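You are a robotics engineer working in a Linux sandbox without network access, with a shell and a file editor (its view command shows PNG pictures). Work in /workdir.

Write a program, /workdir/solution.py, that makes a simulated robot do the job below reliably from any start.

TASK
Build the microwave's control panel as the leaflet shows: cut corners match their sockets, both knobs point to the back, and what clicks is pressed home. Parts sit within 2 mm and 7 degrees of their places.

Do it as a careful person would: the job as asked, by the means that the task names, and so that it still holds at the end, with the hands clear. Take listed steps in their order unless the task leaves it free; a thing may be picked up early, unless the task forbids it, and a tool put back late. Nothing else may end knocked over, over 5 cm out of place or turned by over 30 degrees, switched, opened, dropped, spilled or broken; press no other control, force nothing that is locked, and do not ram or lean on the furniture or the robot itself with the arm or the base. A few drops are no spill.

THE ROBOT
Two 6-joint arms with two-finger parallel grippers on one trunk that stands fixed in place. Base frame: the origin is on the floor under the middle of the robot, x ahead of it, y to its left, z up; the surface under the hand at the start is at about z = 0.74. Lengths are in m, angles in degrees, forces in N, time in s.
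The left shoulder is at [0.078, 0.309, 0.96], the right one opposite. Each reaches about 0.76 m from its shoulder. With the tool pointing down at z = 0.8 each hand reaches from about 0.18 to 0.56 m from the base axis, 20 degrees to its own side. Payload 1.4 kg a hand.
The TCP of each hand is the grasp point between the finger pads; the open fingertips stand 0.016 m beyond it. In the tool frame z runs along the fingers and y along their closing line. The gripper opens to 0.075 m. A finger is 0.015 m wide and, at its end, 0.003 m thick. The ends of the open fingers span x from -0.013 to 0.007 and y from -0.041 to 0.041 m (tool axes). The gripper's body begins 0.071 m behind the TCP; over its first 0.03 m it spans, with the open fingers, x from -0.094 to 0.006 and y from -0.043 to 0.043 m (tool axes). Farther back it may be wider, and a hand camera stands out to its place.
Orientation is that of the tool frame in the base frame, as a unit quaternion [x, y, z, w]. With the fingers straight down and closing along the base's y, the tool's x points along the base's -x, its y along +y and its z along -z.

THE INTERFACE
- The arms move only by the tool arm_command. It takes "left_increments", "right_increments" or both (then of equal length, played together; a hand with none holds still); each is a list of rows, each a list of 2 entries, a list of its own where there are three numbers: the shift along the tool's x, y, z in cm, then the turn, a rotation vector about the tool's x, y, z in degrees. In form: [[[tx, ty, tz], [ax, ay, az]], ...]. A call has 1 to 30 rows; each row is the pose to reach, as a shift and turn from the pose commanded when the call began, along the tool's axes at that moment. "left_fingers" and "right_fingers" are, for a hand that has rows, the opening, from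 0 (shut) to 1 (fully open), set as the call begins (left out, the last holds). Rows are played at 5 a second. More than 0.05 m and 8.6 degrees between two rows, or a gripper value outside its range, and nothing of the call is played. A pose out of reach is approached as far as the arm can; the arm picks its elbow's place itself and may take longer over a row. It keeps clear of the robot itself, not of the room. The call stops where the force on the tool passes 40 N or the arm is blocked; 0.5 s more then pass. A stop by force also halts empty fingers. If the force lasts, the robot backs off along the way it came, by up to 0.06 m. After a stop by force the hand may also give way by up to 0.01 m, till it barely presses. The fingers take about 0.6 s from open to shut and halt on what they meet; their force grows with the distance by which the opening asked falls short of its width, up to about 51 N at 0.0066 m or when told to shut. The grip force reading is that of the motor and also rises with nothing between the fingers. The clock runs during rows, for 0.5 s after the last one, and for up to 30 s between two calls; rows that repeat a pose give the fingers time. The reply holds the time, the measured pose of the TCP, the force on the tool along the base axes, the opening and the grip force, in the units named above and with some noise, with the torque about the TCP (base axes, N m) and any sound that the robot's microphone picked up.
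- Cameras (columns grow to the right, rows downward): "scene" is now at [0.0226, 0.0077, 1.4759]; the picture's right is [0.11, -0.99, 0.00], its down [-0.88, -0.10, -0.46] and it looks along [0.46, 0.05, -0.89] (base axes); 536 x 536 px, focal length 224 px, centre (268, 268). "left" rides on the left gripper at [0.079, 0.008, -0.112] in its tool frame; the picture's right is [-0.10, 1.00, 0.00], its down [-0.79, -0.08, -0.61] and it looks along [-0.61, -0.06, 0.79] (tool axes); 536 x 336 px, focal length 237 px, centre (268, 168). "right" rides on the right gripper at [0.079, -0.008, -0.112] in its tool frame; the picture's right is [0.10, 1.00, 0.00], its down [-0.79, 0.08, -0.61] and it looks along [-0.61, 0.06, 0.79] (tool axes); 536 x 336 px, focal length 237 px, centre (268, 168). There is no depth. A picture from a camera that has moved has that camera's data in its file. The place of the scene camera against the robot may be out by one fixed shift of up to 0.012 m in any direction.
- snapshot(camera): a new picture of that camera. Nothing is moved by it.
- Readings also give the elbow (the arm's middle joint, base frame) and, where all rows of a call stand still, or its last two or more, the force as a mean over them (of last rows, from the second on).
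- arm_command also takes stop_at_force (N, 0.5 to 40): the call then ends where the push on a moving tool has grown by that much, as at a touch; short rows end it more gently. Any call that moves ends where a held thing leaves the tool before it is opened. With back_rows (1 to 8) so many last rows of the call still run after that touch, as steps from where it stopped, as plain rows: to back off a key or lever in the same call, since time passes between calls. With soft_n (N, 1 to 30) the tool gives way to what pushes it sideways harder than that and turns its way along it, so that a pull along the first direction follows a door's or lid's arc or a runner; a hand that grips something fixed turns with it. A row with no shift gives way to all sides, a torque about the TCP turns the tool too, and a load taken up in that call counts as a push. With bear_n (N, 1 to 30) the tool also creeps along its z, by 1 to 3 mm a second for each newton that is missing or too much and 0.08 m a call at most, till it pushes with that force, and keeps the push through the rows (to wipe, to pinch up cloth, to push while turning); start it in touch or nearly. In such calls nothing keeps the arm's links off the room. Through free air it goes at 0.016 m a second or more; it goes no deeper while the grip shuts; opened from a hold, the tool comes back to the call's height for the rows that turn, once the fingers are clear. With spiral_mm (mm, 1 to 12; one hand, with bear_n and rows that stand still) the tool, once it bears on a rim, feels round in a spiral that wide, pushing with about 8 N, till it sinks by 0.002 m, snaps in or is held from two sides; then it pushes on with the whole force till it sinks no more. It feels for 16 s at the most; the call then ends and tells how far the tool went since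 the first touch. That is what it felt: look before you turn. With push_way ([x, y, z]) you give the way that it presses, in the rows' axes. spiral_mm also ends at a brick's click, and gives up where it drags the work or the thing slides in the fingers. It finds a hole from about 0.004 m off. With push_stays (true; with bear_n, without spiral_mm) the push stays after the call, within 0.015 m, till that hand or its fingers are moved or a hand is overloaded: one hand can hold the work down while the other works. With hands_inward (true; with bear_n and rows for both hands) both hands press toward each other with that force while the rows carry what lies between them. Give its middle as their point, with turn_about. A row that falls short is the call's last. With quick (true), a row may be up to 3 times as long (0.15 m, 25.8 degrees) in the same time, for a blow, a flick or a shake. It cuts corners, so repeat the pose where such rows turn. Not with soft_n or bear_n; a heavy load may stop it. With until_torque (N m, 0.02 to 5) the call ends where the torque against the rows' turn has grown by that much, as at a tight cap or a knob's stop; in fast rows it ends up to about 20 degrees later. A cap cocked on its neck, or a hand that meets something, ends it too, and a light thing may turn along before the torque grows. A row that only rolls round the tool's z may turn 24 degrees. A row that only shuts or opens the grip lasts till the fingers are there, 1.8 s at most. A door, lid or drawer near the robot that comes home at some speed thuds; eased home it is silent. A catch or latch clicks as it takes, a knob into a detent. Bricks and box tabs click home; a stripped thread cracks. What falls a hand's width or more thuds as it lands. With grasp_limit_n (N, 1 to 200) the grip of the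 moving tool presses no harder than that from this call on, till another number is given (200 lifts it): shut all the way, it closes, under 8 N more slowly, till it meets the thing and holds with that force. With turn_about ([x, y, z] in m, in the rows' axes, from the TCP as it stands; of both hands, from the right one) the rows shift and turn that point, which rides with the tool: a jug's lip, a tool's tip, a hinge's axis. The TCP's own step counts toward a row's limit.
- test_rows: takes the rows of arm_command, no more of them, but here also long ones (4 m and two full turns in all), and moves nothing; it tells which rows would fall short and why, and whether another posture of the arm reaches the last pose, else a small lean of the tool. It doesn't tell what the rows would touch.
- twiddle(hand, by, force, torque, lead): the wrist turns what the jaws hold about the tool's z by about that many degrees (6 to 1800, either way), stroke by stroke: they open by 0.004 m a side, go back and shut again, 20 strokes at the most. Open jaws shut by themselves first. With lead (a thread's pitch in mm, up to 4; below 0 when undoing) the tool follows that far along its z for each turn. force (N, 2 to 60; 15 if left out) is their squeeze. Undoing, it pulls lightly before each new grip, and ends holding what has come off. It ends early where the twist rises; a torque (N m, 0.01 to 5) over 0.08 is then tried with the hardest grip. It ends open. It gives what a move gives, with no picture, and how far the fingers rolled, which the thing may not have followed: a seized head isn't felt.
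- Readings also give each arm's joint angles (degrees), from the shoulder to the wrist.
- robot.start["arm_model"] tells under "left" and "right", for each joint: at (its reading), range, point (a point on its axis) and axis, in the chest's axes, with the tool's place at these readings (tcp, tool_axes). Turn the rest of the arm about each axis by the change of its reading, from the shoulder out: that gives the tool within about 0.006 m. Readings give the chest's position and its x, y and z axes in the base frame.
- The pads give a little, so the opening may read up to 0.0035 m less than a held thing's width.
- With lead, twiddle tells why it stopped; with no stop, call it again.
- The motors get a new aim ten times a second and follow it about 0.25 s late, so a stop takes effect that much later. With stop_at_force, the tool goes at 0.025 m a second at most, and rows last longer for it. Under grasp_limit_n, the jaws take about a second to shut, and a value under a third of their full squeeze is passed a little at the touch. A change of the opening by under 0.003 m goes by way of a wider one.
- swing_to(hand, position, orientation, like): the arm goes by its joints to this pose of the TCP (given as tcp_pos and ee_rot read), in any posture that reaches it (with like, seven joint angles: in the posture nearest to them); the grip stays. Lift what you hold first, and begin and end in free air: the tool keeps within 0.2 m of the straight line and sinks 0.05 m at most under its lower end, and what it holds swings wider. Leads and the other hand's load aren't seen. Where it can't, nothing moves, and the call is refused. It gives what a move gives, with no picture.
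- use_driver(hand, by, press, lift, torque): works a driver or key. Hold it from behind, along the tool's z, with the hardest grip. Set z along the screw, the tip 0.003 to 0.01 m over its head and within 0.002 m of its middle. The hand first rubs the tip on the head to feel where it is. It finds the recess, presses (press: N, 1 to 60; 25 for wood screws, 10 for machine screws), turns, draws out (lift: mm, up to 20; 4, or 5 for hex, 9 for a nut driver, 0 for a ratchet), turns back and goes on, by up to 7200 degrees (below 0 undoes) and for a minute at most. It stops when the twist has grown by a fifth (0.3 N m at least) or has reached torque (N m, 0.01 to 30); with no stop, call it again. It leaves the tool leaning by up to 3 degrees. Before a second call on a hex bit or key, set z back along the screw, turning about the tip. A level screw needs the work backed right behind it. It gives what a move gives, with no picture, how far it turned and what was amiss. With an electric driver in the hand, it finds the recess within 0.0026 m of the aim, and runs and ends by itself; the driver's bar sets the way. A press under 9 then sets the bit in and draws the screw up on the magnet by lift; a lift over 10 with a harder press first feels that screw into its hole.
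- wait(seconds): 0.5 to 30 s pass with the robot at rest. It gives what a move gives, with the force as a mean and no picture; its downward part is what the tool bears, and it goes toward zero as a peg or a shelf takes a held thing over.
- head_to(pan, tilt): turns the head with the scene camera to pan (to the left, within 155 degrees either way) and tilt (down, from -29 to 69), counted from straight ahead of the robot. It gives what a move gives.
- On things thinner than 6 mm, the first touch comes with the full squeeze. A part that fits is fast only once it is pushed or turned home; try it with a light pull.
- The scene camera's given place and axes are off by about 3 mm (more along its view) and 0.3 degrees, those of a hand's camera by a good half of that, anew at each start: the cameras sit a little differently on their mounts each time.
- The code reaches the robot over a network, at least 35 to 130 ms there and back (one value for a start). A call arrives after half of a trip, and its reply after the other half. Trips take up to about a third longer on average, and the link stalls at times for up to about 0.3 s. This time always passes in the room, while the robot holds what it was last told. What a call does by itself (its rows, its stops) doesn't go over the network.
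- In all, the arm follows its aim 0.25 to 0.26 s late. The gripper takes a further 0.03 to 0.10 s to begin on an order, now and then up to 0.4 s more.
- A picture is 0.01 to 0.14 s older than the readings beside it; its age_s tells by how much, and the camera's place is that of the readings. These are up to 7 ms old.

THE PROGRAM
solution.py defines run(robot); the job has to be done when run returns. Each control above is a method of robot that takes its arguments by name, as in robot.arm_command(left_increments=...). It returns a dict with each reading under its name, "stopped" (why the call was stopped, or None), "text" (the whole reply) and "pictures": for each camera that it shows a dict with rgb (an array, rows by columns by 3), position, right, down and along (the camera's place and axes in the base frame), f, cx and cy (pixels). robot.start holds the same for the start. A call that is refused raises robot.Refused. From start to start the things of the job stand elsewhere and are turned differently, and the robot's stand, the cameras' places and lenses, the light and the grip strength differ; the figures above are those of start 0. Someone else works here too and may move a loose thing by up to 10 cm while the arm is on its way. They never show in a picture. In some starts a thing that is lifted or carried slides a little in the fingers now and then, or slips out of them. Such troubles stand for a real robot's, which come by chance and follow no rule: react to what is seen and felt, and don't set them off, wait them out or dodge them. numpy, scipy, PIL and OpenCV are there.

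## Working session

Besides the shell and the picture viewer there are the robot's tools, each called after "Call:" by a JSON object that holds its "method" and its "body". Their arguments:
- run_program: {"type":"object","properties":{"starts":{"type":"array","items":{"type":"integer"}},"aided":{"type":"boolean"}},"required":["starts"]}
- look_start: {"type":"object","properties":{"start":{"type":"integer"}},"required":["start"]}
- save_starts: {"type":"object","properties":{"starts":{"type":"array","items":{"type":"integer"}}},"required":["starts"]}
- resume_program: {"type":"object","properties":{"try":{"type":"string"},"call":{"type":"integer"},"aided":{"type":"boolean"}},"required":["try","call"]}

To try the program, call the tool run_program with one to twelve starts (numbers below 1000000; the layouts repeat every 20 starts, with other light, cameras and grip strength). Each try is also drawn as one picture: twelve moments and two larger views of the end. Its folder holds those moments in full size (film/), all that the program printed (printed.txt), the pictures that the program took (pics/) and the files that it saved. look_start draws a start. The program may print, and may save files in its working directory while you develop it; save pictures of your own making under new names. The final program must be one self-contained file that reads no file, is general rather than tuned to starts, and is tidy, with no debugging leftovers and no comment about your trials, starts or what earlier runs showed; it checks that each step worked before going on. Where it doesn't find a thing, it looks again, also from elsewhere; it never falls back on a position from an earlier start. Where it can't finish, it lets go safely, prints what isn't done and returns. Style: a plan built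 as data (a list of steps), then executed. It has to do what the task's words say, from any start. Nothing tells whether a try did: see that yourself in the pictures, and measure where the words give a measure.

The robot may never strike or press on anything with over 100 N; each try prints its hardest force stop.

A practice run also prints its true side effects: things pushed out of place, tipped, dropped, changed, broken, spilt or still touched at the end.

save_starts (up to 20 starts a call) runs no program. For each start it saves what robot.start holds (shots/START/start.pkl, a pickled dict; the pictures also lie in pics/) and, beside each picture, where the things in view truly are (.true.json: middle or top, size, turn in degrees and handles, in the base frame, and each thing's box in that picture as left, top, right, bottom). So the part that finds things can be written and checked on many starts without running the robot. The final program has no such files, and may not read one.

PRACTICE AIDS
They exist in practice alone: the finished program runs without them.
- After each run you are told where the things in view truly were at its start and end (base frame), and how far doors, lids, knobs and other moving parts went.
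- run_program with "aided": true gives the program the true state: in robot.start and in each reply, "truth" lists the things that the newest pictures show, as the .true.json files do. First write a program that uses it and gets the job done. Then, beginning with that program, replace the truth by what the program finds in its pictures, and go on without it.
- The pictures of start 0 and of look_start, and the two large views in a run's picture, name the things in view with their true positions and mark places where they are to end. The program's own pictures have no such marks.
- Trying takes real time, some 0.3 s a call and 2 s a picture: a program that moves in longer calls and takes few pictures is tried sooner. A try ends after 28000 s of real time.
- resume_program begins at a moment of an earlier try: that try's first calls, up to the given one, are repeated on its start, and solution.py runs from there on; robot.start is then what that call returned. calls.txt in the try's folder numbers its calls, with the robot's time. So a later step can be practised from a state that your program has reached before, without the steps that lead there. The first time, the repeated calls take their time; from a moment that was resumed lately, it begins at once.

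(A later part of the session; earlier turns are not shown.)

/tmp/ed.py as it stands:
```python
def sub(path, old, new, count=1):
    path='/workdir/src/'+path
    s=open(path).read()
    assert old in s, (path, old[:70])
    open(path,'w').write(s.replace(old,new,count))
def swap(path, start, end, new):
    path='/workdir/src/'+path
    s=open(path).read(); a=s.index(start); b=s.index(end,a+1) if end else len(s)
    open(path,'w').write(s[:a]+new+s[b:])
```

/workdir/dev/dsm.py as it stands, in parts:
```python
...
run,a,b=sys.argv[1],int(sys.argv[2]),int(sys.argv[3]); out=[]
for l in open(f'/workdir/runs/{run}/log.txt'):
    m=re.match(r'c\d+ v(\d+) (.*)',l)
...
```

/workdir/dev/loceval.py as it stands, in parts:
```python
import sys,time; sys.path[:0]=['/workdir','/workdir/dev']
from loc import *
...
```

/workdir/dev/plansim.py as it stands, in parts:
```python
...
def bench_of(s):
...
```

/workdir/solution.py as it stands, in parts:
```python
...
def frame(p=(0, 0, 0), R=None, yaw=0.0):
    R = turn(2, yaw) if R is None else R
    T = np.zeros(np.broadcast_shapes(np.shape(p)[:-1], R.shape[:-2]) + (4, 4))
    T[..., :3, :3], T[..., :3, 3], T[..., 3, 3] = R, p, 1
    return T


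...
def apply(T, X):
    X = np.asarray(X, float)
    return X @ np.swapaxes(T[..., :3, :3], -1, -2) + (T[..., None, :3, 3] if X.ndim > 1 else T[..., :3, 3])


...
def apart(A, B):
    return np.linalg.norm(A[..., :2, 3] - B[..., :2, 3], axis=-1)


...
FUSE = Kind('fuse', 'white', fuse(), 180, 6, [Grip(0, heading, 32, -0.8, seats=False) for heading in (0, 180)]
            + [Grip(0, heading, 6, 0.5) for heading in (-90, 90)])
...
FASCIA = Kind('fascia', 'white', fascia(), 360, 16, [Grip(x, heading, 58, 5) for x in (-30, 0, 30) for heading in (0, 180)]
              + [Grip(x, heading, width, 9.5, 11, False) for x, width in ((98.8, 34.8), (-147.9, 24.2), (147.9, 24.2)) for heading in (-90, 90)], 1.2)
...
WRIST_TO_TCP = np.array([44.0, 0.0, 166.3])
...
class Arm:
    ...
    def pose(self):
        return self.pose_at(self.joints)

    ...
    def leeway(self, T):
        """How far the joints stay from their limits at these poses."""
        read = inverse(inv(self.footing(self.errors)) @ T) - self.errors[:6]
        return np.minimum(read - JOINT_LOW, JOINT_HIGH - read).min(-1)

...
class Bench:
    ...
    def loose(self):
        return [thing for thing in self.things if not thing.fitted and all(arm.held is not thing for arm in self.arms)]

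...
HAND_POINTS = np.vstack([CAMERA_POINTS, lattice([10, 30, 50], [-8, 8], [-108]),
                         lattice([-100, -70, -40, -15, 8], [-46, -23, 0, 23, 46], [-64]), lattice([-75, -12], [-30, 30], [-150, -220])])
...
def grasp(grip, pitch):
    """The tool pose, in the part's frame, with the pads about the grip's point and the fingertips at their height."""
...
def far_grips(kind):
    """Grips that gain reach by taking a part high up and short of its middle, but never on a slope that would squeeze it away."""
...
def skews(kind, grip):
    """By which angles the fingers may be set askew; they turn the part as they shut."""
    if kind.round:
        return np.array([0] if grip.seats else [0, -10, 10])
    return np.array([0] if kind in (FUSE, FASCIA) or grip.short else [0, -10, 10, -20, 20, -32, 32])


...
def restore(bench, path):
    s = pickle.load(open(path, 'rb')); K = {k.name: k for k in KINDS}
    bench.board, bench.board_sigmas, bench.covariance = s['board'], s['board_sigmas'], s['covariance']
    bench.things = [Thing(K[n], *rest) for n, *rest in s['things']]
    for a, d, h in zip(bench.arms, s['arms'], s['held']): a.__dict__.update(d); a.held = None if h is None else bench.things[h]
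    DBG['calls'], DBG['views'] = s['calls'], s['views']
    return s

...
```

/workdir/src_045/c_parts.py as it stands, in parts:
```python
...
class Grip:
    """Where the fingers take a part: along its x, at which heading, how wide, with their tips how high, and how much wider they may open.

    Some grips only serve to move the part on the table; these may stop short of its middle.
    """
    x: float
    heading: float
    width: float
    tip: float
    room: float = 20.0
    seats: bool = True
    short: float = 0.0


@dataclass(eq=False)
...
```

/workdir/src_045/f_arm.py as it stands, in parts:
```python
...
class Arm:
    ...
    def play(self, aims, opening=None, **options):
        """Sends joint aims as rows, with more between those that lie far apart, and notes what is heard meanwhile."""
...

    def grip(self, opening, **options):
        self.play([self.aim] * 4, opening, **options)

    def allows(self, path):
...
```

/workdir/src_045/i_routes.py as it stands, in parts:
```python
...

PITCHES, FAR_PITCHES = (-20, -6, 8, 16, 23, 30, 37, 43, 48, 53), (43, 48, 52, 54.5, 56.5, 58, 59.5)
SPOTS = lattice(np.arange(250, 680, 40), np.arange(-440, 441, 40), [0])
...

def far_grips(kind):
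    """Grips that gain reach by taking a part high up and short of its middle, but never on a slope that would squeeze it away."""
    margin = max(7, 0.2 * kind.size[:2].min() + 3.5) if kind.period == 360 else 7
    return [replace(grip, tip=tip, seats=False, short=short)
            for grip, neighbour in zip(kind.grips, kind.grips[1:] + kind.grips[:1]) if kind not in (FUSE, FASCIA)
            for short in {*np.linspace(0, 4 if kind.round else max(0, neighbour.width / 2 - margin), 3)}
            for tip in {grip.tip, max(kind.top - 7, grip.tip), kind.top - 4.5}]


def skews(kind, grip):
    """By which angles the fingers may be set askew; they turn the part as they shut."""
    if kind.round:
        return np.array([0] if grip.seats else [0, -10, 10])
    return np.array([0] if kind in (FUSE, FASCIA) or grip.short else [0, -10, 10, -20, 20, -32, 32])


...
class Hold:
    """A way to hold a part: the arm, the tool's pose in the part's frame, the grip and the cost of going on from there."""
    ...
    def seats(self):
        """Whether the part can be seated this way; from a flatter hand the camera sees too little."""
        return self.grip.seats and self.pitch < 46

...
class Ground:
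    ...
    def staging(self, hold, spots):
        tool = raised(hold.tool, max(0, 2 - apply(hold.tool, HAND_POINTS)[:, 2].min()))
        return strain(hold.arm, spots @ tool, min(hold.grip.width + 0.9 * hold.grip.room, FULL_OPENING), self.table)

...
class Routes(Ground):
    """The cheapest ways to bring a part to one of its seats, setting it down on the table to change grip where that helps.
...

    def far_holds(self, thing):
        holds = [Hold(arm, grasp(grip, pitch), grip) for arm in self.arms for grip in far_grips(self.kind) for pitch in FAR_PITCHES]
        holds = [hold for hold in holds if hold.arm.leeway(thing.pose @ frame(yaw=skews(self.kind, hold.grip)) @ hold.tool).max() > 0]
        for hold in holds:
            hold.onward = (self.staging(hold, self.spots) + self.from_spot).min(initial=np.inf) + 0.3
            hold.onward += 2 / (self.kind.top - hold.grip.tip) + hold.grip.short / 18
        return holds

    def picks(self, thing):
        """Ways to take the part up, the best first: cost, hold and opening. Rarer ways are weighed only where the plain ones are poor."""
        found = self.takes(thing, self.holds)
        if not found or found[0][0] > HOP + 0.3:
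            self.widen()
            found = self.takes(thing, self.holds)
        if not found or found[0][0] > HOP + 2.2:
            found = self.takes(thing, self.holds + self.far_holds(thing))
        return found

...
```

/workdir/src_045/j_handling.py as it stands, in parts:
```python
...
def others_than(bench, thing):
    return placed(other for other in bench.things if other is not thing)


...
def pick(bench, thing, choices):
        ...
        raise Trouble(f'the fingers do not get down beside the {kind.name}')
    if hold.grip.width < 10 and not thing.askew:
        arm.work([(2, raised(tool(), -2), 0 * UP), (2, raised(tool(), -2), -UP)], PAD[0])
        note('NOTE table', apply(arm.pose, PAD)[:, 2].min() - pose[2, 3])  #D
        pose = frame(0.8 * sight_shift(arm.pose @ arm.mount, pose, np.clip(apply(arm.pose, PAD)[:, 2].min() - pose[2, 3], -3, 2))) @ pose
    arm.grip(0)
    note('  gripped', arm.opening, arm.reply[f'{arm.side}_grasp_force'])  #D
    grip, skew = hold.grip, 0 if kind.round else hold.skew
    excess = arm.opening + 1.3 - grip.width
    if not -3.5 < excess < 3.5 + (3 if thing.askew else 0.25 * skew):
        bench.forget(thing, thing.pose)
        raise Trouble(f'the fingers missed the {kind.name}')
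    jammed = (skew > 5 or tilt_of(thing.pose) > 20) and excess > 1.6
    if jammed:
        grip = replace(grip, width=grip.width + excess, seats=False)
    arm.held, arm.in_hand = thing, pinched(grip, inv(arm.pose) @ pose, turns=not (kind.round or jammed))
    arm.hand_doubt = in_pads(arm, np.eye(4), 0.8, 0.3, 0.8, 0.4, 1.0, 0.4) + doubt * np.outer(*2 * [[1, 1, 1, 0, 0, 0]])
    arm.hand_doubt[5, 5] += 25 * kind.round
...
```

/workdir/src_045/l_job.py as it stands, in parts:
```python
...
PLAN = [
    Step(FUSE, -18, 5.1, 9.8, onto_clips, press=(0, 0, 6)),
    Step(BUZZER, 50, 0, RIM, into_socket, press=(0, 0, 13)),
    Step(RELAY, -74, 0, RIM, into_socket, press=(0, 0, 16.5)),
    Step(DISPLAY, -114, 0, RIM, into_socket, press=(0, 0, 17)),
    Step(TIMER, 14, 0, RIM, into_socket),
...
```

View /tmp/z.png

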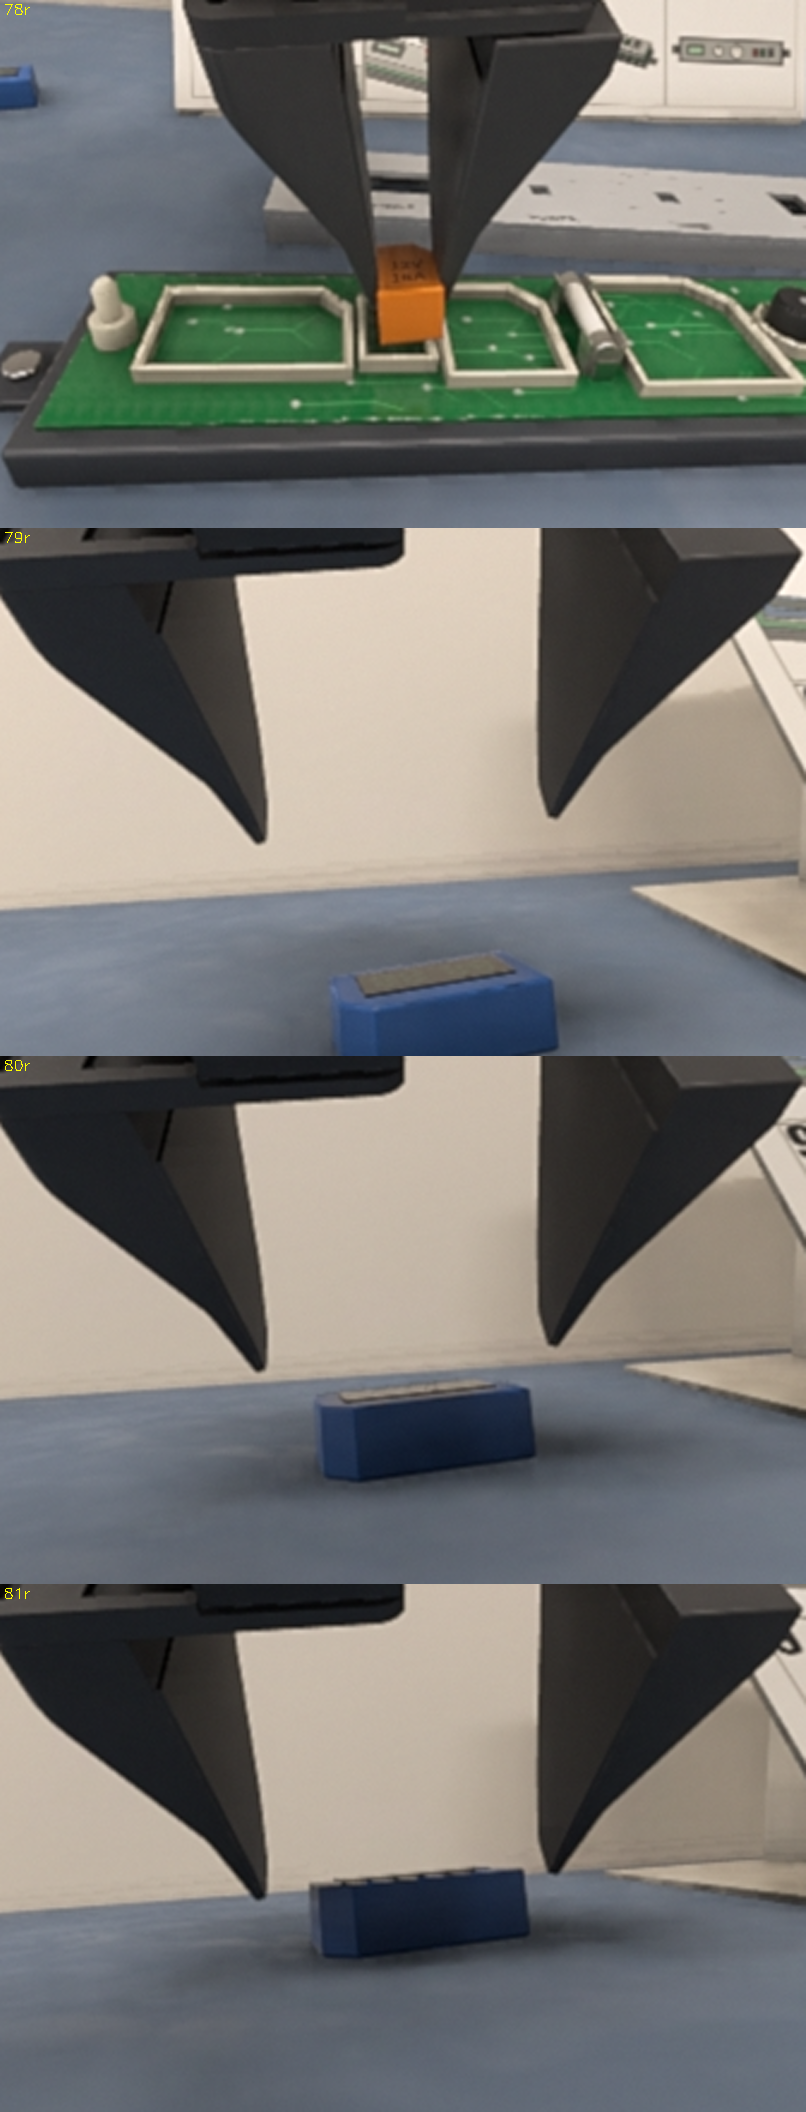

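```bash
cd /workdir && cat dev/x_far.py; cat dev/plansim.py | head -40; grep -h "PICK" runs/04[05]_start*/log.txt runs/039_*/log.txt | awk '{for(i=1;i<=NF;i++) if($i=="pitch" && $(i+1)>50) print}' | cut -c1-170; ls runs/045_start179/ck* runs/045_start159/ck* runs/039*/ck* | head -20
```

```text
def run(robot):
    globals()["print"] = lambda *a: note('PRINT', *a)
    bench = Bench(robot)
    try:
        take_bearings(bench)
        look_around(bench)
        checkpoint(bench)
        far = [t.kind for t in bench.loose() if t.kind.grips and t.kind is not FASCIA and t.score > 0.6 and min(apart(a.root, t.pose) for a in bench.arms) > 670]
        for kind in far:
            step = next(s for s in PLAN if s.kind is kind)
            for _ in range(5):
                try:
                    find(bench, kind)
                    thing = max((t for t in bench.loose() if t.kind is kind and t.score > 0.6), key=lambda t: min(apart(a.root, t.pose) for a in bench.arms))
                    routes = Routes(bench, kind, others_than(bench, thing), step.seats(bench.board))
                    choices = routes.picks(thing)
                    if not choices:
                        clear_the_way(bench, thing, step.seats(bench.board)); continue
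                    hold = pick(bench, thing, choices)
                    hold.grip = replace(hold.grip, seats=False)
                    put(bench, hold, first_reachable(hold, routes.puts(hold, thing.pose))[0])
                    note('NOTE DONE', kind.name)
                    break
                except Trouble as trouble:
                    note("TROUBLE", trouble)
                    if not recover(bench): return
        withdraw(bench)
    except Exception as e:
        import traceback
        note('CRASH', traceback.format_exc())
import sys,pickle,json,glob,time
sys.path.insert(0,'/workdir')
from solution import *
class R: pass
NAMES={'power selector':SELECTOR,'clockwork timer':TIMER,'stop keycap':STOP_KEY,'start keycap':START_KEY,'door plunger':PLUNGER,'display module':DISPLAY,'relay':RELAY,'buzzer':BUZZER,'line fuse':FUSE,'microswitch':SWITCH,'fascia':FASCIA,'display bezel':BEZEL,'small knob':SMALL_KNOB,'large knob':LARGE_KNOB,'grooved block':BLOCK}
def layout(s):
    d={}
    for f in glob.glob(f'/workdir/shots/{s}/pics/*.true.json'):
        j=json.load(open(f))
        for t in j.get('things',[]): d[(t['name'],round(t['centre'][0],2),round(t['centre'][1],2))]=t
    return list(d.values())
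def bench_of(s):
    r=R(); r.start=pickle.load(open(f'/workdir/shots/{s}/start.pkl','rb'))
    b=Bench(r); p=r.start['pictures']['scene']
    v=View(p,frame(1000*np.array(p['position'])-[0,0,740],np.c_[p['right'],p['down'],p['along']]))
    g=np.argwhere(v.tone[...,2]>0.3)[:,::-1]; P=v.ground(g,16)[:,:2]; P=P[(P[:,0]>440)&(P[:,0]<610)&(abs(P[:,1])<320)]
    m=np.median(P,0); P=P[(abs(P-m)<[40,190]).all(1)]; m=(np.percentile(P,2,axis=0)+np.percentile(P,98,axis=0))/2
    b.board=frame([*m,BOARD_TOP],yaw=-90)
    b.things=[Thing(NAMES[t['name']],frame([t['centre'][0]*1000,t['centre'][1]*1000,12*(t['name']=='line fuse')],yaw=t['yaw'])) for t in layout(s) if t['name'] in NAMES]
    return b

if __name__=='__main__':
    os.chdir('/tmp'); seed=int(sys.argv[1])
    for s in map(int,sys.argv[2:]):
        b=bench_of(s); out=[]; t0=time.time(); rng=np.random.default_rng(seed*100+s)
        for a in b.arms: a.errors[:6]=rng.normal(0,2,6)*(seed>0)
        for step in PLAN:
            kind=step.kind; seats=step.seats(b.board)
            th=next((t for t in b.loose() if t.kind is kind),None)
            if th is None:
                b.things.append(Thing(kind,seats[0],fitted=True)); continue
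            r=Routes(b,kind,others_than(b,th),seats); p=r.picks(th)
            c=p[0][0] if p else np.inf
            if c>2.6 or kind is FUSE: out.append(f"{kind.name[-6:]} {c:.1f} {th.pose[:2,3].astype(int)}"+(f" short {p[0][1].grip.short:.0f} tip {p[0][1].grip.tip} p{np.degrees(np.arcsin(-p[0][1].tool[2,0])):.0f}" if p else ""))
            b.things.remove(th); b.things.append(Thing(kind,seats[0],fitted=True))
        print(s,b.board[:2,3].round(),out,round(time.time()-t0),flush=True)
c570 v150 PICK stop keycap [686.84 -3.07] 71.79 left cost 5.32 width 13.70 opening 36.70 short 0.00 tip 14 pitch 52.00 heading -28.16
c733 v191 PICK bezel [757.38 -255.21] 20.54 right cost 4.53 width 28 opening 48.00 short 9.50 tip 6.50 pitch 52.00 heading 20.40
c743 v196 PICK large knob [767.24 -256.14] -68.13 right cost 4.54 width 38 opening 58.00 short 4.00 tip 12.50 pitch 54.50 heading 1.82
c760 v199 PICK large knob [772.15 -253.24] -66.15 right cost 5.22 width 38 opening 58.00 short 2.00 tip 12.50 pitch 56.50 heading 3.54
c765 v200 PICK large knob [780.01 -253.54] -60.62 right cost 5.97 width 38 opening 58.00 short 4.00 tip 10 pitch 58.00 heading -1.22
c667 v172 PICK stop keycap [706.58 -194.99] 137.44 right cost 2.65 width 13.70 opening 33.70 short 0.00 tip 12 pitch 53.00 heading 47.43
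c492 v121 PICK selector [457.64 78.11] 172.98 left cost 1.00 width 34 opening 52.00 short 0.00 tip 7.50 pitch 51.15 heading -7.24
c904 v223 PICK large knob [775.30 -254.37] -68.13 right cost 5.37 width 38 opening 58.00 short 4.00 tip 12.50 pitch 56.50 heading 1.92
c600 v153 PICK stop keycap [708.83 -192.55] 139.42 right cost 2.95 width 13.70 opening 33.70 short 0.00 tip 12 pitch 53.00 heading 49.41
c297 v74 PICK display module [772.16 284.05] 111.25 left cost 7.26 width 50 opening 73.00 short 0.00 tip 12.50 pitch 58.00 heading 11.37
c525 v129 PICK door plunger [759.49 -324.22] 119.80 right cost 6.51 width 24 opening 47.00 short 0.00 tip 13.50 pitch 56.50 heading 19.79
c308 v78 PICK display module [769.99 284.74] 111.05 left cost 7.24 width 50 opening 73.00 short 0.00 tip 12.50 pitch 58.00 heading 11.13
c161 v47 PICK large knob [774.62 -254.28] -67.99 right cost 5.28 width 38 opening 58.00 short 4.00 tip 12.50 pitch 56.50 heading 2.04
c142 v40 PICK display module [773.29 284.84] 111.37 left cost 8.79 width 50 opening 75.00 short 0.00 tip 12.50 pitch 58.00 heading 1.44
c169 v46 PICK door plunger [760.12 -325.49] 117.35 right cost 6.19 width 24 opening 47.00 short 0.00 tip 13.50 pitch 56.50 heading 17.31
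c160 v47 PICK large knob [773.80 -252.33] -68.15 right cost 5.27 width 38 opening 58.00 short 4.00 tip 12.50 pitch 56.50 heading 2.03
c142 v40 PICK display module [773.13 284.45] 111.70 left cost 7.32 width 50 opening 73.00 short 0.00 tip 12.50 pitch 58.00 heading 11.70
c179 v47 PICK door plunger [752.84 -325.48] 118.18 right cost 5.38 width 24 opening 47.00 short 0.00 tip 13.50 pitch 54.50 heading 18.32
c184 v48 PICK door plunger [762.34 -321.99] 117.81 right cost 6.33 width 24 opening 47.00 short 0.00 tip 11 pitch 56.50 heading 18.23
runs/039_start49/ck0136.pk
runs/039_start59/ck0139.pk
runs/039_start69/ck0139.pk
runs/039_start79/ck0139.pk
runs/045_start159/ck0141.pk
runs/045_start159/ck0237.pk
runs/045_start159/ck0266.pk
runs/045_start159/ck0296.pk
runs/045_start159/ck0361.pk
runs/045_start159/ck0399.pk
runs/045_start159/ck0441.pk
runs/045_start159/ck0470.pk
runs/045_start159/ck0524.pk
runs/045_start159/ck0584.pk
runs/045_start159/ck0616.pk
runs/045_start159/ck0647.pk
runs/045_start159/ck0755.pk
runs/045_start159/ck0786.pk
runs/045_start159/ck0848.pk
runs/045_start159/ck0877.pk
```

```bash
cd /workdir && cat > dev/fart.py <<'E'
import sys,os,pickle
sys.path[:0]=['/workdir','/workdir/dev']
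from solution import *
from plansim import bench_of
os.chdir('/tmp')
def load(run,ck):
    s=int(run.split('start')[1])%20
    b=bench_of(s); restore(b,f'/workdir/runs/{run}/{ck}.pk'); return b
cases=[('045_start129','ck0903'),('045_start179',None),('045_start159',None),('039_start49',None),('039_start59',None),('039_start69',None),('039_start79',None),('040_start109',None),('040_start100',None)]
if __name__=='__main__':
  for run,ck in cases:
    ck=ck or sorted(f for f in os.listdir(f'/workdir/runs/{run}') if f.startswith('ck'))[0][:-3]
    b=load(run,ck)
    for t in b.loose():
        arm=min(b.arms,key=lambda a:apart(a.root,t.pose))
        if apart(arm.root,t.pose)<680 or not t.kind.grips or t.score<0.6 or t.kind is FASCIA or t.kind is FUSE: continue
        k=t.kind; out=[]
        for depth in (4.5,6,7.5,9.5,12):
            if k.top-depth<k.grips[0].tip-0.1: continue
            best=None
            for g in far_grips(k):
                g=replace(g,tip=k.top-depth)
                for pitch in np.arange(48,61,0.5):
                    tool=grasp(g,pitch)
                    if apply(tool,HAND_POINTS)[:,2].min()<1: continue
                    for sk in skews(k,g):
                        if abs(sk)>20: continue
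                        T=t.pose@frame(yaw=sk)@tool
                        c=T[:3,3]-T[:3,:3]@WRIST_TO_TCP
                        l=arm.leeway(T)
                        if best is None or l>best[0]: best=(l,pitch,g.short,sk)
            out.append('d%.1f: %.0f p%.1f s%.0f k%d'%(depth,*best))
        print(run,k.name,int(apart(arm.root,t.pose)),'e3 %.1f'%arm.errors[2],' | '.join(out))
E
python3 dev/fart.py
```

```text
045_start129 large knob 716 e3 0.2 d4.5: 11 p58.5 s4 k10 | d6.0: 9 p57.5 s4 k10 | d7.5: 7 p57.0 s4 k10 | d9.5: 6 p56.5 s4 k10 | d12.0: 2 p55.5 s4 k10
045_start179 display module 710 e3 -0.2 d4.5: 12 p58.5 s0 k-20 | d6.0: 9 p57.5 s0 k-20 | d7.5: 8 p57.0 s0 k-20 | d9.5: 6 p56.5 s0 k-20
045_start179 door plunger 700 e3 -0.1 d4.5: 18 p58.5 s0 k-20 | d6.0: 17 p58.0 s0 k-20 | d7.5: 16 p57.5 s0 k-20 | d9.5: 14 p57.0 s0 k-20
045_start159 display module 712 e3 -0.1 d4.5: 10 p58.5 s0 k-20 | d6.0: 7 p57.5 s0 k-20 | d7.5: 6 p57.0 s0 k-20 | d9.5: 4 p56.5 s0 k-20
045_start159 door plunger 699 e3 0.1 d4.5: 17 p58.5 s0 k-20 | d6.0: 16 p58.0 s0 k-20 | d7.5: 15 p57.5 s0 k-20 | d9.5: 13 p57.0 s0 k-20
039_start49 large knob 715 e3 -0.0 d4.5: 12 p58.5 s4 k10 | d6.0: 10 p57.5 s4 k10 | d7.5: 8 p57.0 s4 k10 | d9.5: 7 p56.5 s4 k10 | d12.0: 3 p55.5 s4 k10
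039_start59 display module 713 e3 -0.2 d4.5: 9 p58.5 s0 k-20 | d6.0: 6 p57.5 s0 k-20 | d7.5: 4 p57.0 s0 k-20 | d9.5: 2 p56.5 s0 k-20
039_start59 door plunger 700 e3 -0.1 d4.5: 18 p58.5 s0 k-20 | d6.0: 17 p58.0 s0 k-20 | d7.5: 16 p57.5 s0 k-20 | d9.5: 14 p57.0 s0 k-20
039_start69 large knob 715 e3 0.1 d4.5: 13 p58.5 s4 k10 | d6.0: 10 p57.5 s4 k10 | d7.5: 9 p57.0 s4 k10 | d9.5: 8 p56.5 s4 k10 | d12.0: 4 p55.5 s4 k10
039_start79 display module 713 e3 -0.5 d4.5: 10 p58.5 s0 k-20 | d6.0: 7 p57.5 s0 k-20 | d7.5: 5 p57.0 s0 k-20 | d9.5: 4 p56.5 s0 k-20
039_start79 door plunger 693 e3 -0.1 d4.5: 23 p58.5 s0 k-20 | d6.0: 22 p58.0 s0 k-20 | d7.5: 21 p57.5 s0 k-20 | d9.5: 20 p57.0 s0 k-20
040_start109 large knob 708 e3 0.4 d4.5: 18 p58.5 s4 k10 | d6.0: 16 p57.5 s4 k10 | d7.5: 14 p57.0 s4 k10 | d9.5: 13 p56.5 s4 k10 | d12.0: 10 p55.5 s4 k10
040_start100 stop keycap 693 e3 1.0 d4.5: 16 p59.5 s0 k20 | d6.0: 15 p59.0 s0 k20 | d7.5: 14 p58.5 s0 k20
040_start100 bezel 698 e3 1.0 d4.5: 23 p56.0 s19 k0 | d6.0: 22 p55.5 s19 k0
```

```bash
cd /workdir && cat src/k_seating.py; grep -n "grasp_limit\|\.grip(" src/*.py | cut -c1-160
```

```text
# ---------------------------------------------------------------- seating parts

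BESIDE_BOARD = np.array([0, -65, 48.0])


@dataclass(eq=False)
class Step:
    """One part of the leaflet.

    x: its place along the board; foot: its foot's height over the board when home; entry: that height when it first meets its seat;
    way: how it is brought in; press: where it is pressed till it clicks, if it does; plug: the size of what has to mate.
    """
    kind: Kind
    x: float
    foot: float
    entry: float
    way: callable
    press: tuple = None
    plug: tuple = None

    def seats(self, board):
        return board @ frame([self.x, 0, self.foot], yaw=np.arange(0, 360, self.kind.period))


def shove(pose, down=0.0, along=(0, 0), rows=2):
    """A stroke: the part goes to the pose while it is pressed down and pushed sideways."""
    return rows, pose, np.array([*along, -down], float)


class Seating:
    """A held part over its seat. Poses and forces are given in the seat's frame."""

    def __init__(self, bench, hold, step, goal):
        self.bench, self.hold, self.arm, self.step, self.goal = bench, hold, hold.arm, step, goal
        self.mouth, self.view, self.clicks = step.entry - step.foot, None, clicks(bench)

    def tool(self, pose):
        return self.view.to_arm @ self.goal @ pose @ inv(self.arm.in_hand)

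    @property
    def part(self):
        """Where the part is by the arm's readings."""
        return inv(self.view.to_arm @ self.goal) @ self.arm.pose @ self.arm.in_hand

    @property
    def miss(self):
        return gap(frame(), self.part)

    def look(self, learn=False):
        earlier, self.view = self.view, self.bench.look(self.arm, learn=learn)
        if earlier is not None and earlier.anchored and not self.view.anchored and not learn:
            self.view.to_arm, self.view.anchored = earlier.to_arm, True
        check_hold(self.bench, self.arm, self.view)
        note('  MISS', self.view.anchored, self.miss, truth_at(self.goal))  #D

    def hover(self, pose, within=1.5):
        for _ in range(3):
            self.arm.settle(self.tool(pose), within / 1.5, 2.5)
            self.look()
            if apart(self.part, pose) + abs(np.radians(gap(pose, self.part)[5])) * self.step.kind.size[0] / 5 < within:
                break

    def work(self, *strokes):
        self.arm.work([(rows, self.tool(pose), self.goal[:3, :3] @ force) for rows, pose, force in strokes], foot_of(self.hold))
        note('   felt', strokes[-1][2], self.miss)  #D

    def land(self, pose, force):
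        """Comes down by position, and pushes only once it must be in touch: a push into free air would carry the soft arm aside."""
        self.work(shove(raised(pose, 1)), shove(raised(pose, -2)), shove(raised(pose, -2), force))

    def lift_off(self):
        self.arm.relax()
        rise(self.arm, max(4, self.mouth + 6 - self.miss[2]))

    def shift_to(self, height):
        """The shift along the line of sight, the least certain direction, that brings the part's foot to that height."""
        part = self.part
        return sight_shift(part @ inv(self.arm.in_hand) @ self.arm.mount, raised(part, 8), height - part[2, 3])

    def gauge(self):
        """Corrects the part's distance from the camera, knowing that its foot rests on the seat's mouth."""
        part, shift = self.part, self.shift_to(self.mouth)
        note('  gauge', -np.sign(shift[2]) * np.linalg.norm(shift))  #D
        if np.linalg.norm(shift) < 4.5:
            self.arm.in_hand = self.arm.in_hand @ inv(part) @ frame(0.7 * shift) @ part

    def clicked(self):
        return clicks(self.bench) > self.clicks

    def is_in(self):
        miss = self.miss[:3]
        return -4 < miss[2] < 0.5 * self.mouth and min(np.hypot(*miss[:2]), np.hypot(*(miss + self.shift_to(0))[:2])) < 3.5


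def clicks(bench):
    """How many parts are clicked home, going by the sounds of those that went in and those that came out again."""
    return bench.sounds.count('snap') - bench.sounds.count('pop')


def corner_first(seating, sense, offset):
    """Dips one corner, slides it against the seat's walls and then stands the part up, so that errors of some mm don't matter."""
    step, arm, mouth = seating.step, seating.arm, seating.mouth
    plug = np.array(step.plug or step.kind.size[:2])
    corners = unit(disc(2, corners=8)) if step.kind.round else rect(2, 2)
    dip = 3.0 if step.kind.round else np.clip(0.11 * plug.min(), 1.5, 3.0)
    terrain = terrain_of(seating.bench, margin=1.0)

    def canted(corner, back, height=0.0):
        slope = np.degrees(np.arctan(np.minimum(dip / plug, 0.22))) * corner
        return nudge([*(-sense * back * corner), mouth + height, -slope[1], slope[0], 0])

    def awkwardness(corner):
        tool = seating.tool(canted(corner, offset))
        squeeze = terrain.clearance(raised(inv(seating.view.to_arm) @ tool, 1), hand_points(arm.opening + 1.5)) < 0
        return 3 * squeeze + sense * unit(corner) @ inv(arm.in_hand)[:2, 0]

    corners = [corner for corner in corners if arm.leeway(seating.tool(canted(corner, offset, 6))) > 0]
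    for corner in (4 * sorted(corners, key=awkwardness))[:4]:
        note(' way', corner)  #D
        along = sense * unit(corner)
        seating.hover(canted(corner, offset, 6))
        seating.land(canted(corner, offset), 2.2)
        for push in (1.0, 1.8, 2.6):
            seating.work(shove(canted(corner, -0.6, -2), 2.2, push * along, 3))
            if seating.miss[:2] @ along > 4:
                break
        else:
            seating.work(shove(frame([0, 0, mouth - 3]), 3, 1.5 * along, 4), shove(frame(), 6, rows=4), shove(frame(), 6),
                         shove(frame(), 2, rows=3))
        if seating.clicked():
            return True
        seating.look()
        if seating.is_in():
            return True
        if np.hypot(*seating.miss[:2]) < 6 and tilt_of(seating.part) < 4:
            seating.gauge()
        seating.lift_off()
    return False


def into_socket(seating):
    return corner_first(seating, 1, 2.6)


def over_peg(seating):
    return corner_first(seating, -1, 1.7 if seating.step.kind.round else 2.0)


def onto_clips(seating):
    """Lays the fuse into the mouths of its clips, with the fingers between the two."""
    for _ in range(6):
        seating.hover(frame([0, 0, seating.mouth + 5]), 1.2)
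        seating.land(frame([0, 0, seating.mouth]), 1.5)
        seating.arm.relax()
        seating.look()
        x, y, z = seating.miss[:3] - [0, 0, seating.mouth]
        note('NOTE lay', x, y, z)  #D
        if abs(x) < 1.3 and abs(y) < 3 and z < 4:
            return True
        seating.lift_off()
    return False


def onto_posts(seating):
    """Lowers the fascia over the shafts; once they are through, the pointed posts lead it on while it is wiggled and pressed."""
    def heights():
        return apply(seating.part, POSTS)[:, 2]

    seating.arm.glide(seating.tool(frame(BESIDE_BOARD * UP)))
    seating.arm.settle(seating.tool(frame([0, 0, 32])), 2, 3)
    wiggled = 0
    for aim in ((0, 0), (0, 0), *disc(2.2, corners=4), *disc(3.4, corners=6)):
        note(' way', aim)  #D
        seating.hover(frame([*aim, seating.mouth + 9]), 1.0)
        seating.land(frame([*aim, seating.mouth + 1]), 1.0)
        seating.look()
        if heights().mean() < seating.mouth + 1.2:
            for force, twist in ((2.5, 0), (3.5, 0.4), (3.5, -0.4), (6, 0.4), (6, -0.4), (9, 0)):
                seating.work(shove(frame([0, 0, heights().mean() - 2], yaw=twist), force, rows=4))
                note('    ends', heights())  #D
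                if heights().max() < 6.5:
                    return True
            seating.look()  #D
            wiggled += 1
        seating.lift_off()
        if wiggled == 2:
            break
    return False


def seat(bench, hold, step, goal):
    """Brings the held part into its seat and lets it go."""
    arm, seating = hold.arm, Seating(bench, hold, step, goal)
    note('SEAT', yaw_of(goal), 'pitch', np.degrees(np.arcsin(-hold.tool[2, 0])), 'heading', wrap(yaw_of(goal @ hold.tool) - 180), 'leeway', arm.leeway(goal @ hold.tool), 'tip', apply(hold.tool, PAD)[:, 2].min())  #D
    travel(arm, goal @ frame(BESIDE_BOARD if step.kind is FASCIA else [0, 0, seating.mouth + 16]) @ inv(arm.in_hand), terrain_of(bench))
    seating.look(learn=True)
    if not step.way(seating):
        raise Trouble(f'the {step.kind.name} does not go in')
    for force in (13, 20) if step.press and step.kind is not FUSE else ():
        if not seating.clicked():
            seating.work(shove(frame(), force, rows=5), shove(frame(), force), shove(frame(), 2, rows=4))
    arm.held.fitted = True
    let_go(bench, hold, goal)


def hand_for(bench, tools, opening, terrain):
    """The arm that takes one of these tool poses most easily, and the index of that pose."""
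    costs = np.array([strain(arm, raised(tools, 3), opening, terrain) + np.abs(gap(arm.pose, tools)[:, 3:]).sum(1) / 300
                      + (apart(arm.pose, tools) > 100) for arm in bench.arms])
    for side, i in np.column_stack(np.unravel_index(np.argsort(costs, None)[:8], costs.shape)):
        arm = bench.arms[side]
        make_way(bench, arm)
        if np.isfinite(costs[side, i]) and reachable(arm, tools[i], 20):
            return arm, i
    raise Trouble('no hand reaches there')


def poke(bench, thing, point, forces=(10, 17, 24)):
    """Presses on a part with the shut fingertips, harder and harder till something clicks."""
    headings = (-30, 0, 30) if thing.kind is FUSE else range(-90, 91, 30)
    tools = np.array([grasp(Grip(0, heading, 0, 0), pitch) for heading in headings for pitch in PITCHES])
    tips = np.array([PAD[(PAD @ tool[2, :3]).argmin()] for tool in tools])
    tools = frame(apply(thing.pose, point) - apply(tools, tips[:, None])[:, 0]) @ tools
    arm, i = hand_for(bench, tools, 0, terrain_of(bench, margin=1.0))
    note('POKE', thing.kind.name, arm.side, 'pitch', np.degrees(np.arcsin(-tools[i][2, 0])), 'heading', wrap(yaw_of(tools[i]) - 180))  #D
    travel(arm, raised(tools[i], 22), terrain_of(bench), 0)
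    tool, before = bench.look(arm, learn=False).to_arm @ tools[i], clicks(bench)
    proud = 4.7 if thing.kind is FUSE else 1.5
    arm.settle(raised(tool, proud + 5), 0.9, 2.5)
    try:
        arm.work([(3, raised(tool, proud - 3), 0 * UP), (2, raised(tool, proud - 3), -3 * UP)], tips[i])
        for force in forces:
            note('  poked', force, arm.pose[:3, 3] - tool[:3, 3])  #D
            if clicks(bench) > before or apart(arm.pose, tool) > 5:
                break
            arm.work([(5, tool, -force * UP), (1, tool, -force * UP)], tips[i])
        arm.relax()
    except Stopped:
        pass
    rise(arm, 30)


def centre_fuse(bench, fuse):
    """Shuts the fingers round the fuse's ends and its clips together, as low as the end stops allow, which sets it between them."""
    tools = fuse.pose @ np.array([grasp(Grip(0, heading, 32, 1.9), pitch) for heading in (0, 180) for pitch in PITCHES])
    arm, i = hand_for(bench, tools, 43, terrain_of(bench, margin=1.0))
    note('NOTE centre')  #D
    travel(arm, raised(tools[i], 22), terrain_of(bench), 43)
    tool = bench.look(arm, learn=False).to_arm @ tools[i]
    for higher in (0, 1.1, 2.2, 3.3):
        arm.settle(raised(tool, higher), 1.5, 0.7)
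        arm.relax()
        arm.grip(0)
        width = arm.opening
        note('NOTE width', arm.opening, arm.pose[2, 3] - tool[2, 3])  #D
        arm.grip(43)
        if width < 32.5:
            break
    rise(arm, 30)


def how_it_sits(bench, views, step, thing):
    """The pose of a part that has been let go in its seat, and the fit's support. It may lean, or lie on the seat's mouth."""
    kind, mouth = thing.kind, step.entry - step.foot
    if kind is FUSE:
        doubt, starts = spread(0.3, 2, 0.5, 3, 0.1, 1), [frame([0, y, z]) for y in (0, -3, 3) for z in (0, mouth)]
    else:
        leans = [(angle * x, angle * y) for angle in (9, 18, 30) for x, y in ((1, 0), (0, 1), (-1, 0), (0, -1)) if kind is not FASCIA]
        doubt = spread(0.7, 0.7, 1.5, 3, 3, 2)
        starts = [frame(), frame([0, 0, mouth])] + [frame([0, 0, 6]) @ nudge([0, 0, 0, *lean, 0]) @ frame([0, 0, -6]) for lean in leans]
    found = [seen_in(bench, views, thing, thing.pose @ start, doubt) for start in starts]
    bonus = 0.0 if kind is FUSE else 0.1
    pose, support = max(found, key=lambda entry: entry[1] + bonus * (entry is found[0]))
    note('  AFTER', kind.name, len(views), gap(thing.pose, pose), support, found[0][1], truth_at(thing.pose))  #D
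    return pose, support


src/j_handling.py:246:    arm.grip(0)
src/j_handling.py:317:    arm.grip(min(max(hold.grip.width, arm.opening) + np.clip(free / 2, 4, 0.7 * hold.grip.room), FULL_OPENING))
src/k_seating.py:253:        arm.grip(0)
src/k_seating.py:256:        arm.grip(43)
src/l_job.py:102:        arm.grip(min(arm.opening + 6, FULL_OPENING))
```

```bash
cd /workdir && python3 - <<'E'
import sys; sys.path.insert(0,'/workdir/dev')
from ed import *
sub('c_parts.py','''    Some grips only serve to move the part on the table; these may stop short of its middle.
''','''    Some grips only serve to move the part on the table; these may stop short of its middle, and squeeze it only so hard.
''')
sub('c_parts.py','''    short: float = 0.0
''','''    short: float = 0.0
    squeeze: float = 200.0
''')
sub('f_arm.py','''    def grip(self, opening, **options):
        self.play([self.aim] * 4, opening, **options)
''','''    def grip(self, opening, squeeze=200.0):
        self.play([self.aim] * 4, opening, grasp_limit_n=squeeze)
''')
sub('i_routes.py','''PITCHES, FAR_PITCHES = (-20, -6, 8, 16, 23, 30, 37, 43, 48, 53), (43, 48, 52, 54.5, 56.5, 58, 59.5)''','''PITCHES = (-20, -6, 8, 16, 23, 30, 37, 43, 48, 53)''')
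swap('i_routes.py','def far_grips(kind):','def skews(','''def far_grips(kind):
    """Grips that gain reach by taking a part high up and short of its middle; they are light, so as not to squeeze it away."""
    margin = max(7, 0.2 * kind.size[:2].min() + 3.5) if kind.period == 360 else 7
    return [replace(grip, tip=tip, seats=False, short=short, squeeze=12)
            for grip, neighbour in zip(kind.grips, kind.grips[1:] + kind.grips[:1]) if kind not in (FUSE, FASCIA)
            for short in {*np.linspace(0, 4 if kind.round else max(0, neighbour.width / 2 - margin), 3)}
            for tip in {max(kind.top - depth, grip.tip) for depth in (4.5, 7, 9.5, 12)}]


def flattest(grip):
    """The greatest pitch at which the hand's camera stays off the table."""
    return max(pitch for pitch in np.arange(45, 62, 0.25) if apply(grasp(grip, pitch), HAND_POINTS)[:, 2].min() > 1.2)


''')
swap('i_routes.py','    def far_holds(self, thing):','    def picks(self','''    def far_holds(self, thing):
        tools = [(grasp(grip, pitch), grip) for grip in far_grips(self.kind) for pitch in flattest(grip) - np.array([0, 2, 5, 10])]
        holds = [Hold(arm, tool, grip) for arm in self.arms for tool, grip in tools
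                 if arm.leeway(thing.pose @ frame(yaw=skews(self.kind, grip)) @ tool).max() > 0]
        for hold in holds:
            hold.onward = (self.staging(hold, self.spots) + self.from_spot).min(initial=np.inf)
            hold.onward += 60 / (self.kind.top - hold.grip.tip) ** 2 + hold.grip.short / 18
        return holds

''')
sub('j_handling.py','''    arm.grip(0)
''','''    arm.grip(0, hold.grip.squeeze)
''')
sub('j_handling.py','''    excess = arm.opening + 1.3 - grip.width
''','''    excess = arm.opening + min(1.3, grip.squeeze / 30) - grip.width
''')
E
./build.sh dev/x_far.py && cat > dev/fart2.py <<'E'
from fart import *
import time
for run,ck in cases:
    ck=ck or sorted(f for f in os.listdir(f'/workdir/runs/{run}') if f.startswith('ck'))[0][:-3]
    b=load(run,ck)
    for t in b.loose():
        arm=min(b.arms,key=lambda a:apart(a.root,t.pose))
        if apart(arm.root,t.pose)<670 or not t.kind.grips or t.score<0.6 or t.kind is FASCIA or t.kind is FUSE: continue
        t0=time.time(); step=next(s for s in PLAN if s.kind is t.kind)
        ways=Routes(b,t.kind,others_than(b,t),step.seats(b.board)).picks(t)
        print(run,t.kind.name,int(apart(arm.root,t.pose)),len(ways),' | '.join('c%.1f d%.1f s%.0f k%.0f p%.1f l%.0f q%d'%(c,t.kind.top-h.grip.tip,h.grip.short,h.skew,h.pitch,h.arm.leeway(t.pose@h.tool),h.grip.squeeze) for c,h,o in ways[:2]),round(time.time()-t0))
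E
python3 dev/fart2.py
```

```text
045_start129 large knob 716 54 c5.8 d9.5 s4 k10 p56.5 l6 q12 | c5.8 d9.5 s2 k10 p56.5 l3 q12 3
045_start179 display module 710 30 c7.8 d7.0 s0 k10 p57.5 l5 q12 | c8.1 d7.0 s0 k10 p57.5 l5 q12 1
045_start179 door plunger 700 66 c6.7 d10.0 s0 k10 p56.8 l7 q12 | c6.8 d7.0 s0 k10 p55.8 l3 q12 1
045_start159 display module 712 21 c8.8 d9.5 s0 k20 p56.5 l4 q12 | c9.1 d9.5 s0 k20 p56.5 l4 q12 2
045_start159 door plunger 699 78 c6.8 d10.0 s0 k10 p56.8 l4 q12 | c6.8 d9.5 s0 k10 p57.0 l5 q12 2
039_start49 large knob 715 0  5
039_start59 display module 713 15 c9.4 d7.0 s0 k20 p57.5 l6 q12 | c9.6 d4.5 s0 k10 p58.2 l3 q12 2
039_start59 door plunger 700 78 c6.5 d10.0 s0 k20 p53.0 l3 q200 | c6.8 d7.0 s0 k10 p55.8 l4 q12 2
039_start69 large knob 715 3 c8.4 d4.5 s4 k0 p58.2 l3 q12 | c8.7 d4.5 s4 k0 p58.2 l3 q12 5
039_start79 display module 713 21 c8.8 d9.5 s0 k20 p56.5 l4 q12 | c9.1 d9.5 s0 k20 p56.5 l4 q12 1
039_start79 door plunger 693 147 c5.9 d10.0 s0 k10 p54.8 l8 q12 | c5.9 d9.5 s0 k10 p55.0 l8 q12 1
040_start109 large knob 708 48 c5.0 d12.0 s4 k10 p53.8 l5 q12 | c5.1 d12.0 s4 k10 p53.8 l3 q12 4
040_start100 stop keycap 693 0  2
040_start100 bezel 698 66 c4.9 d6.2 s0 k10 p53.0 l8 q200 | c5.2 d6.2 s0 k10 p53.0 l8 q200 1
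```

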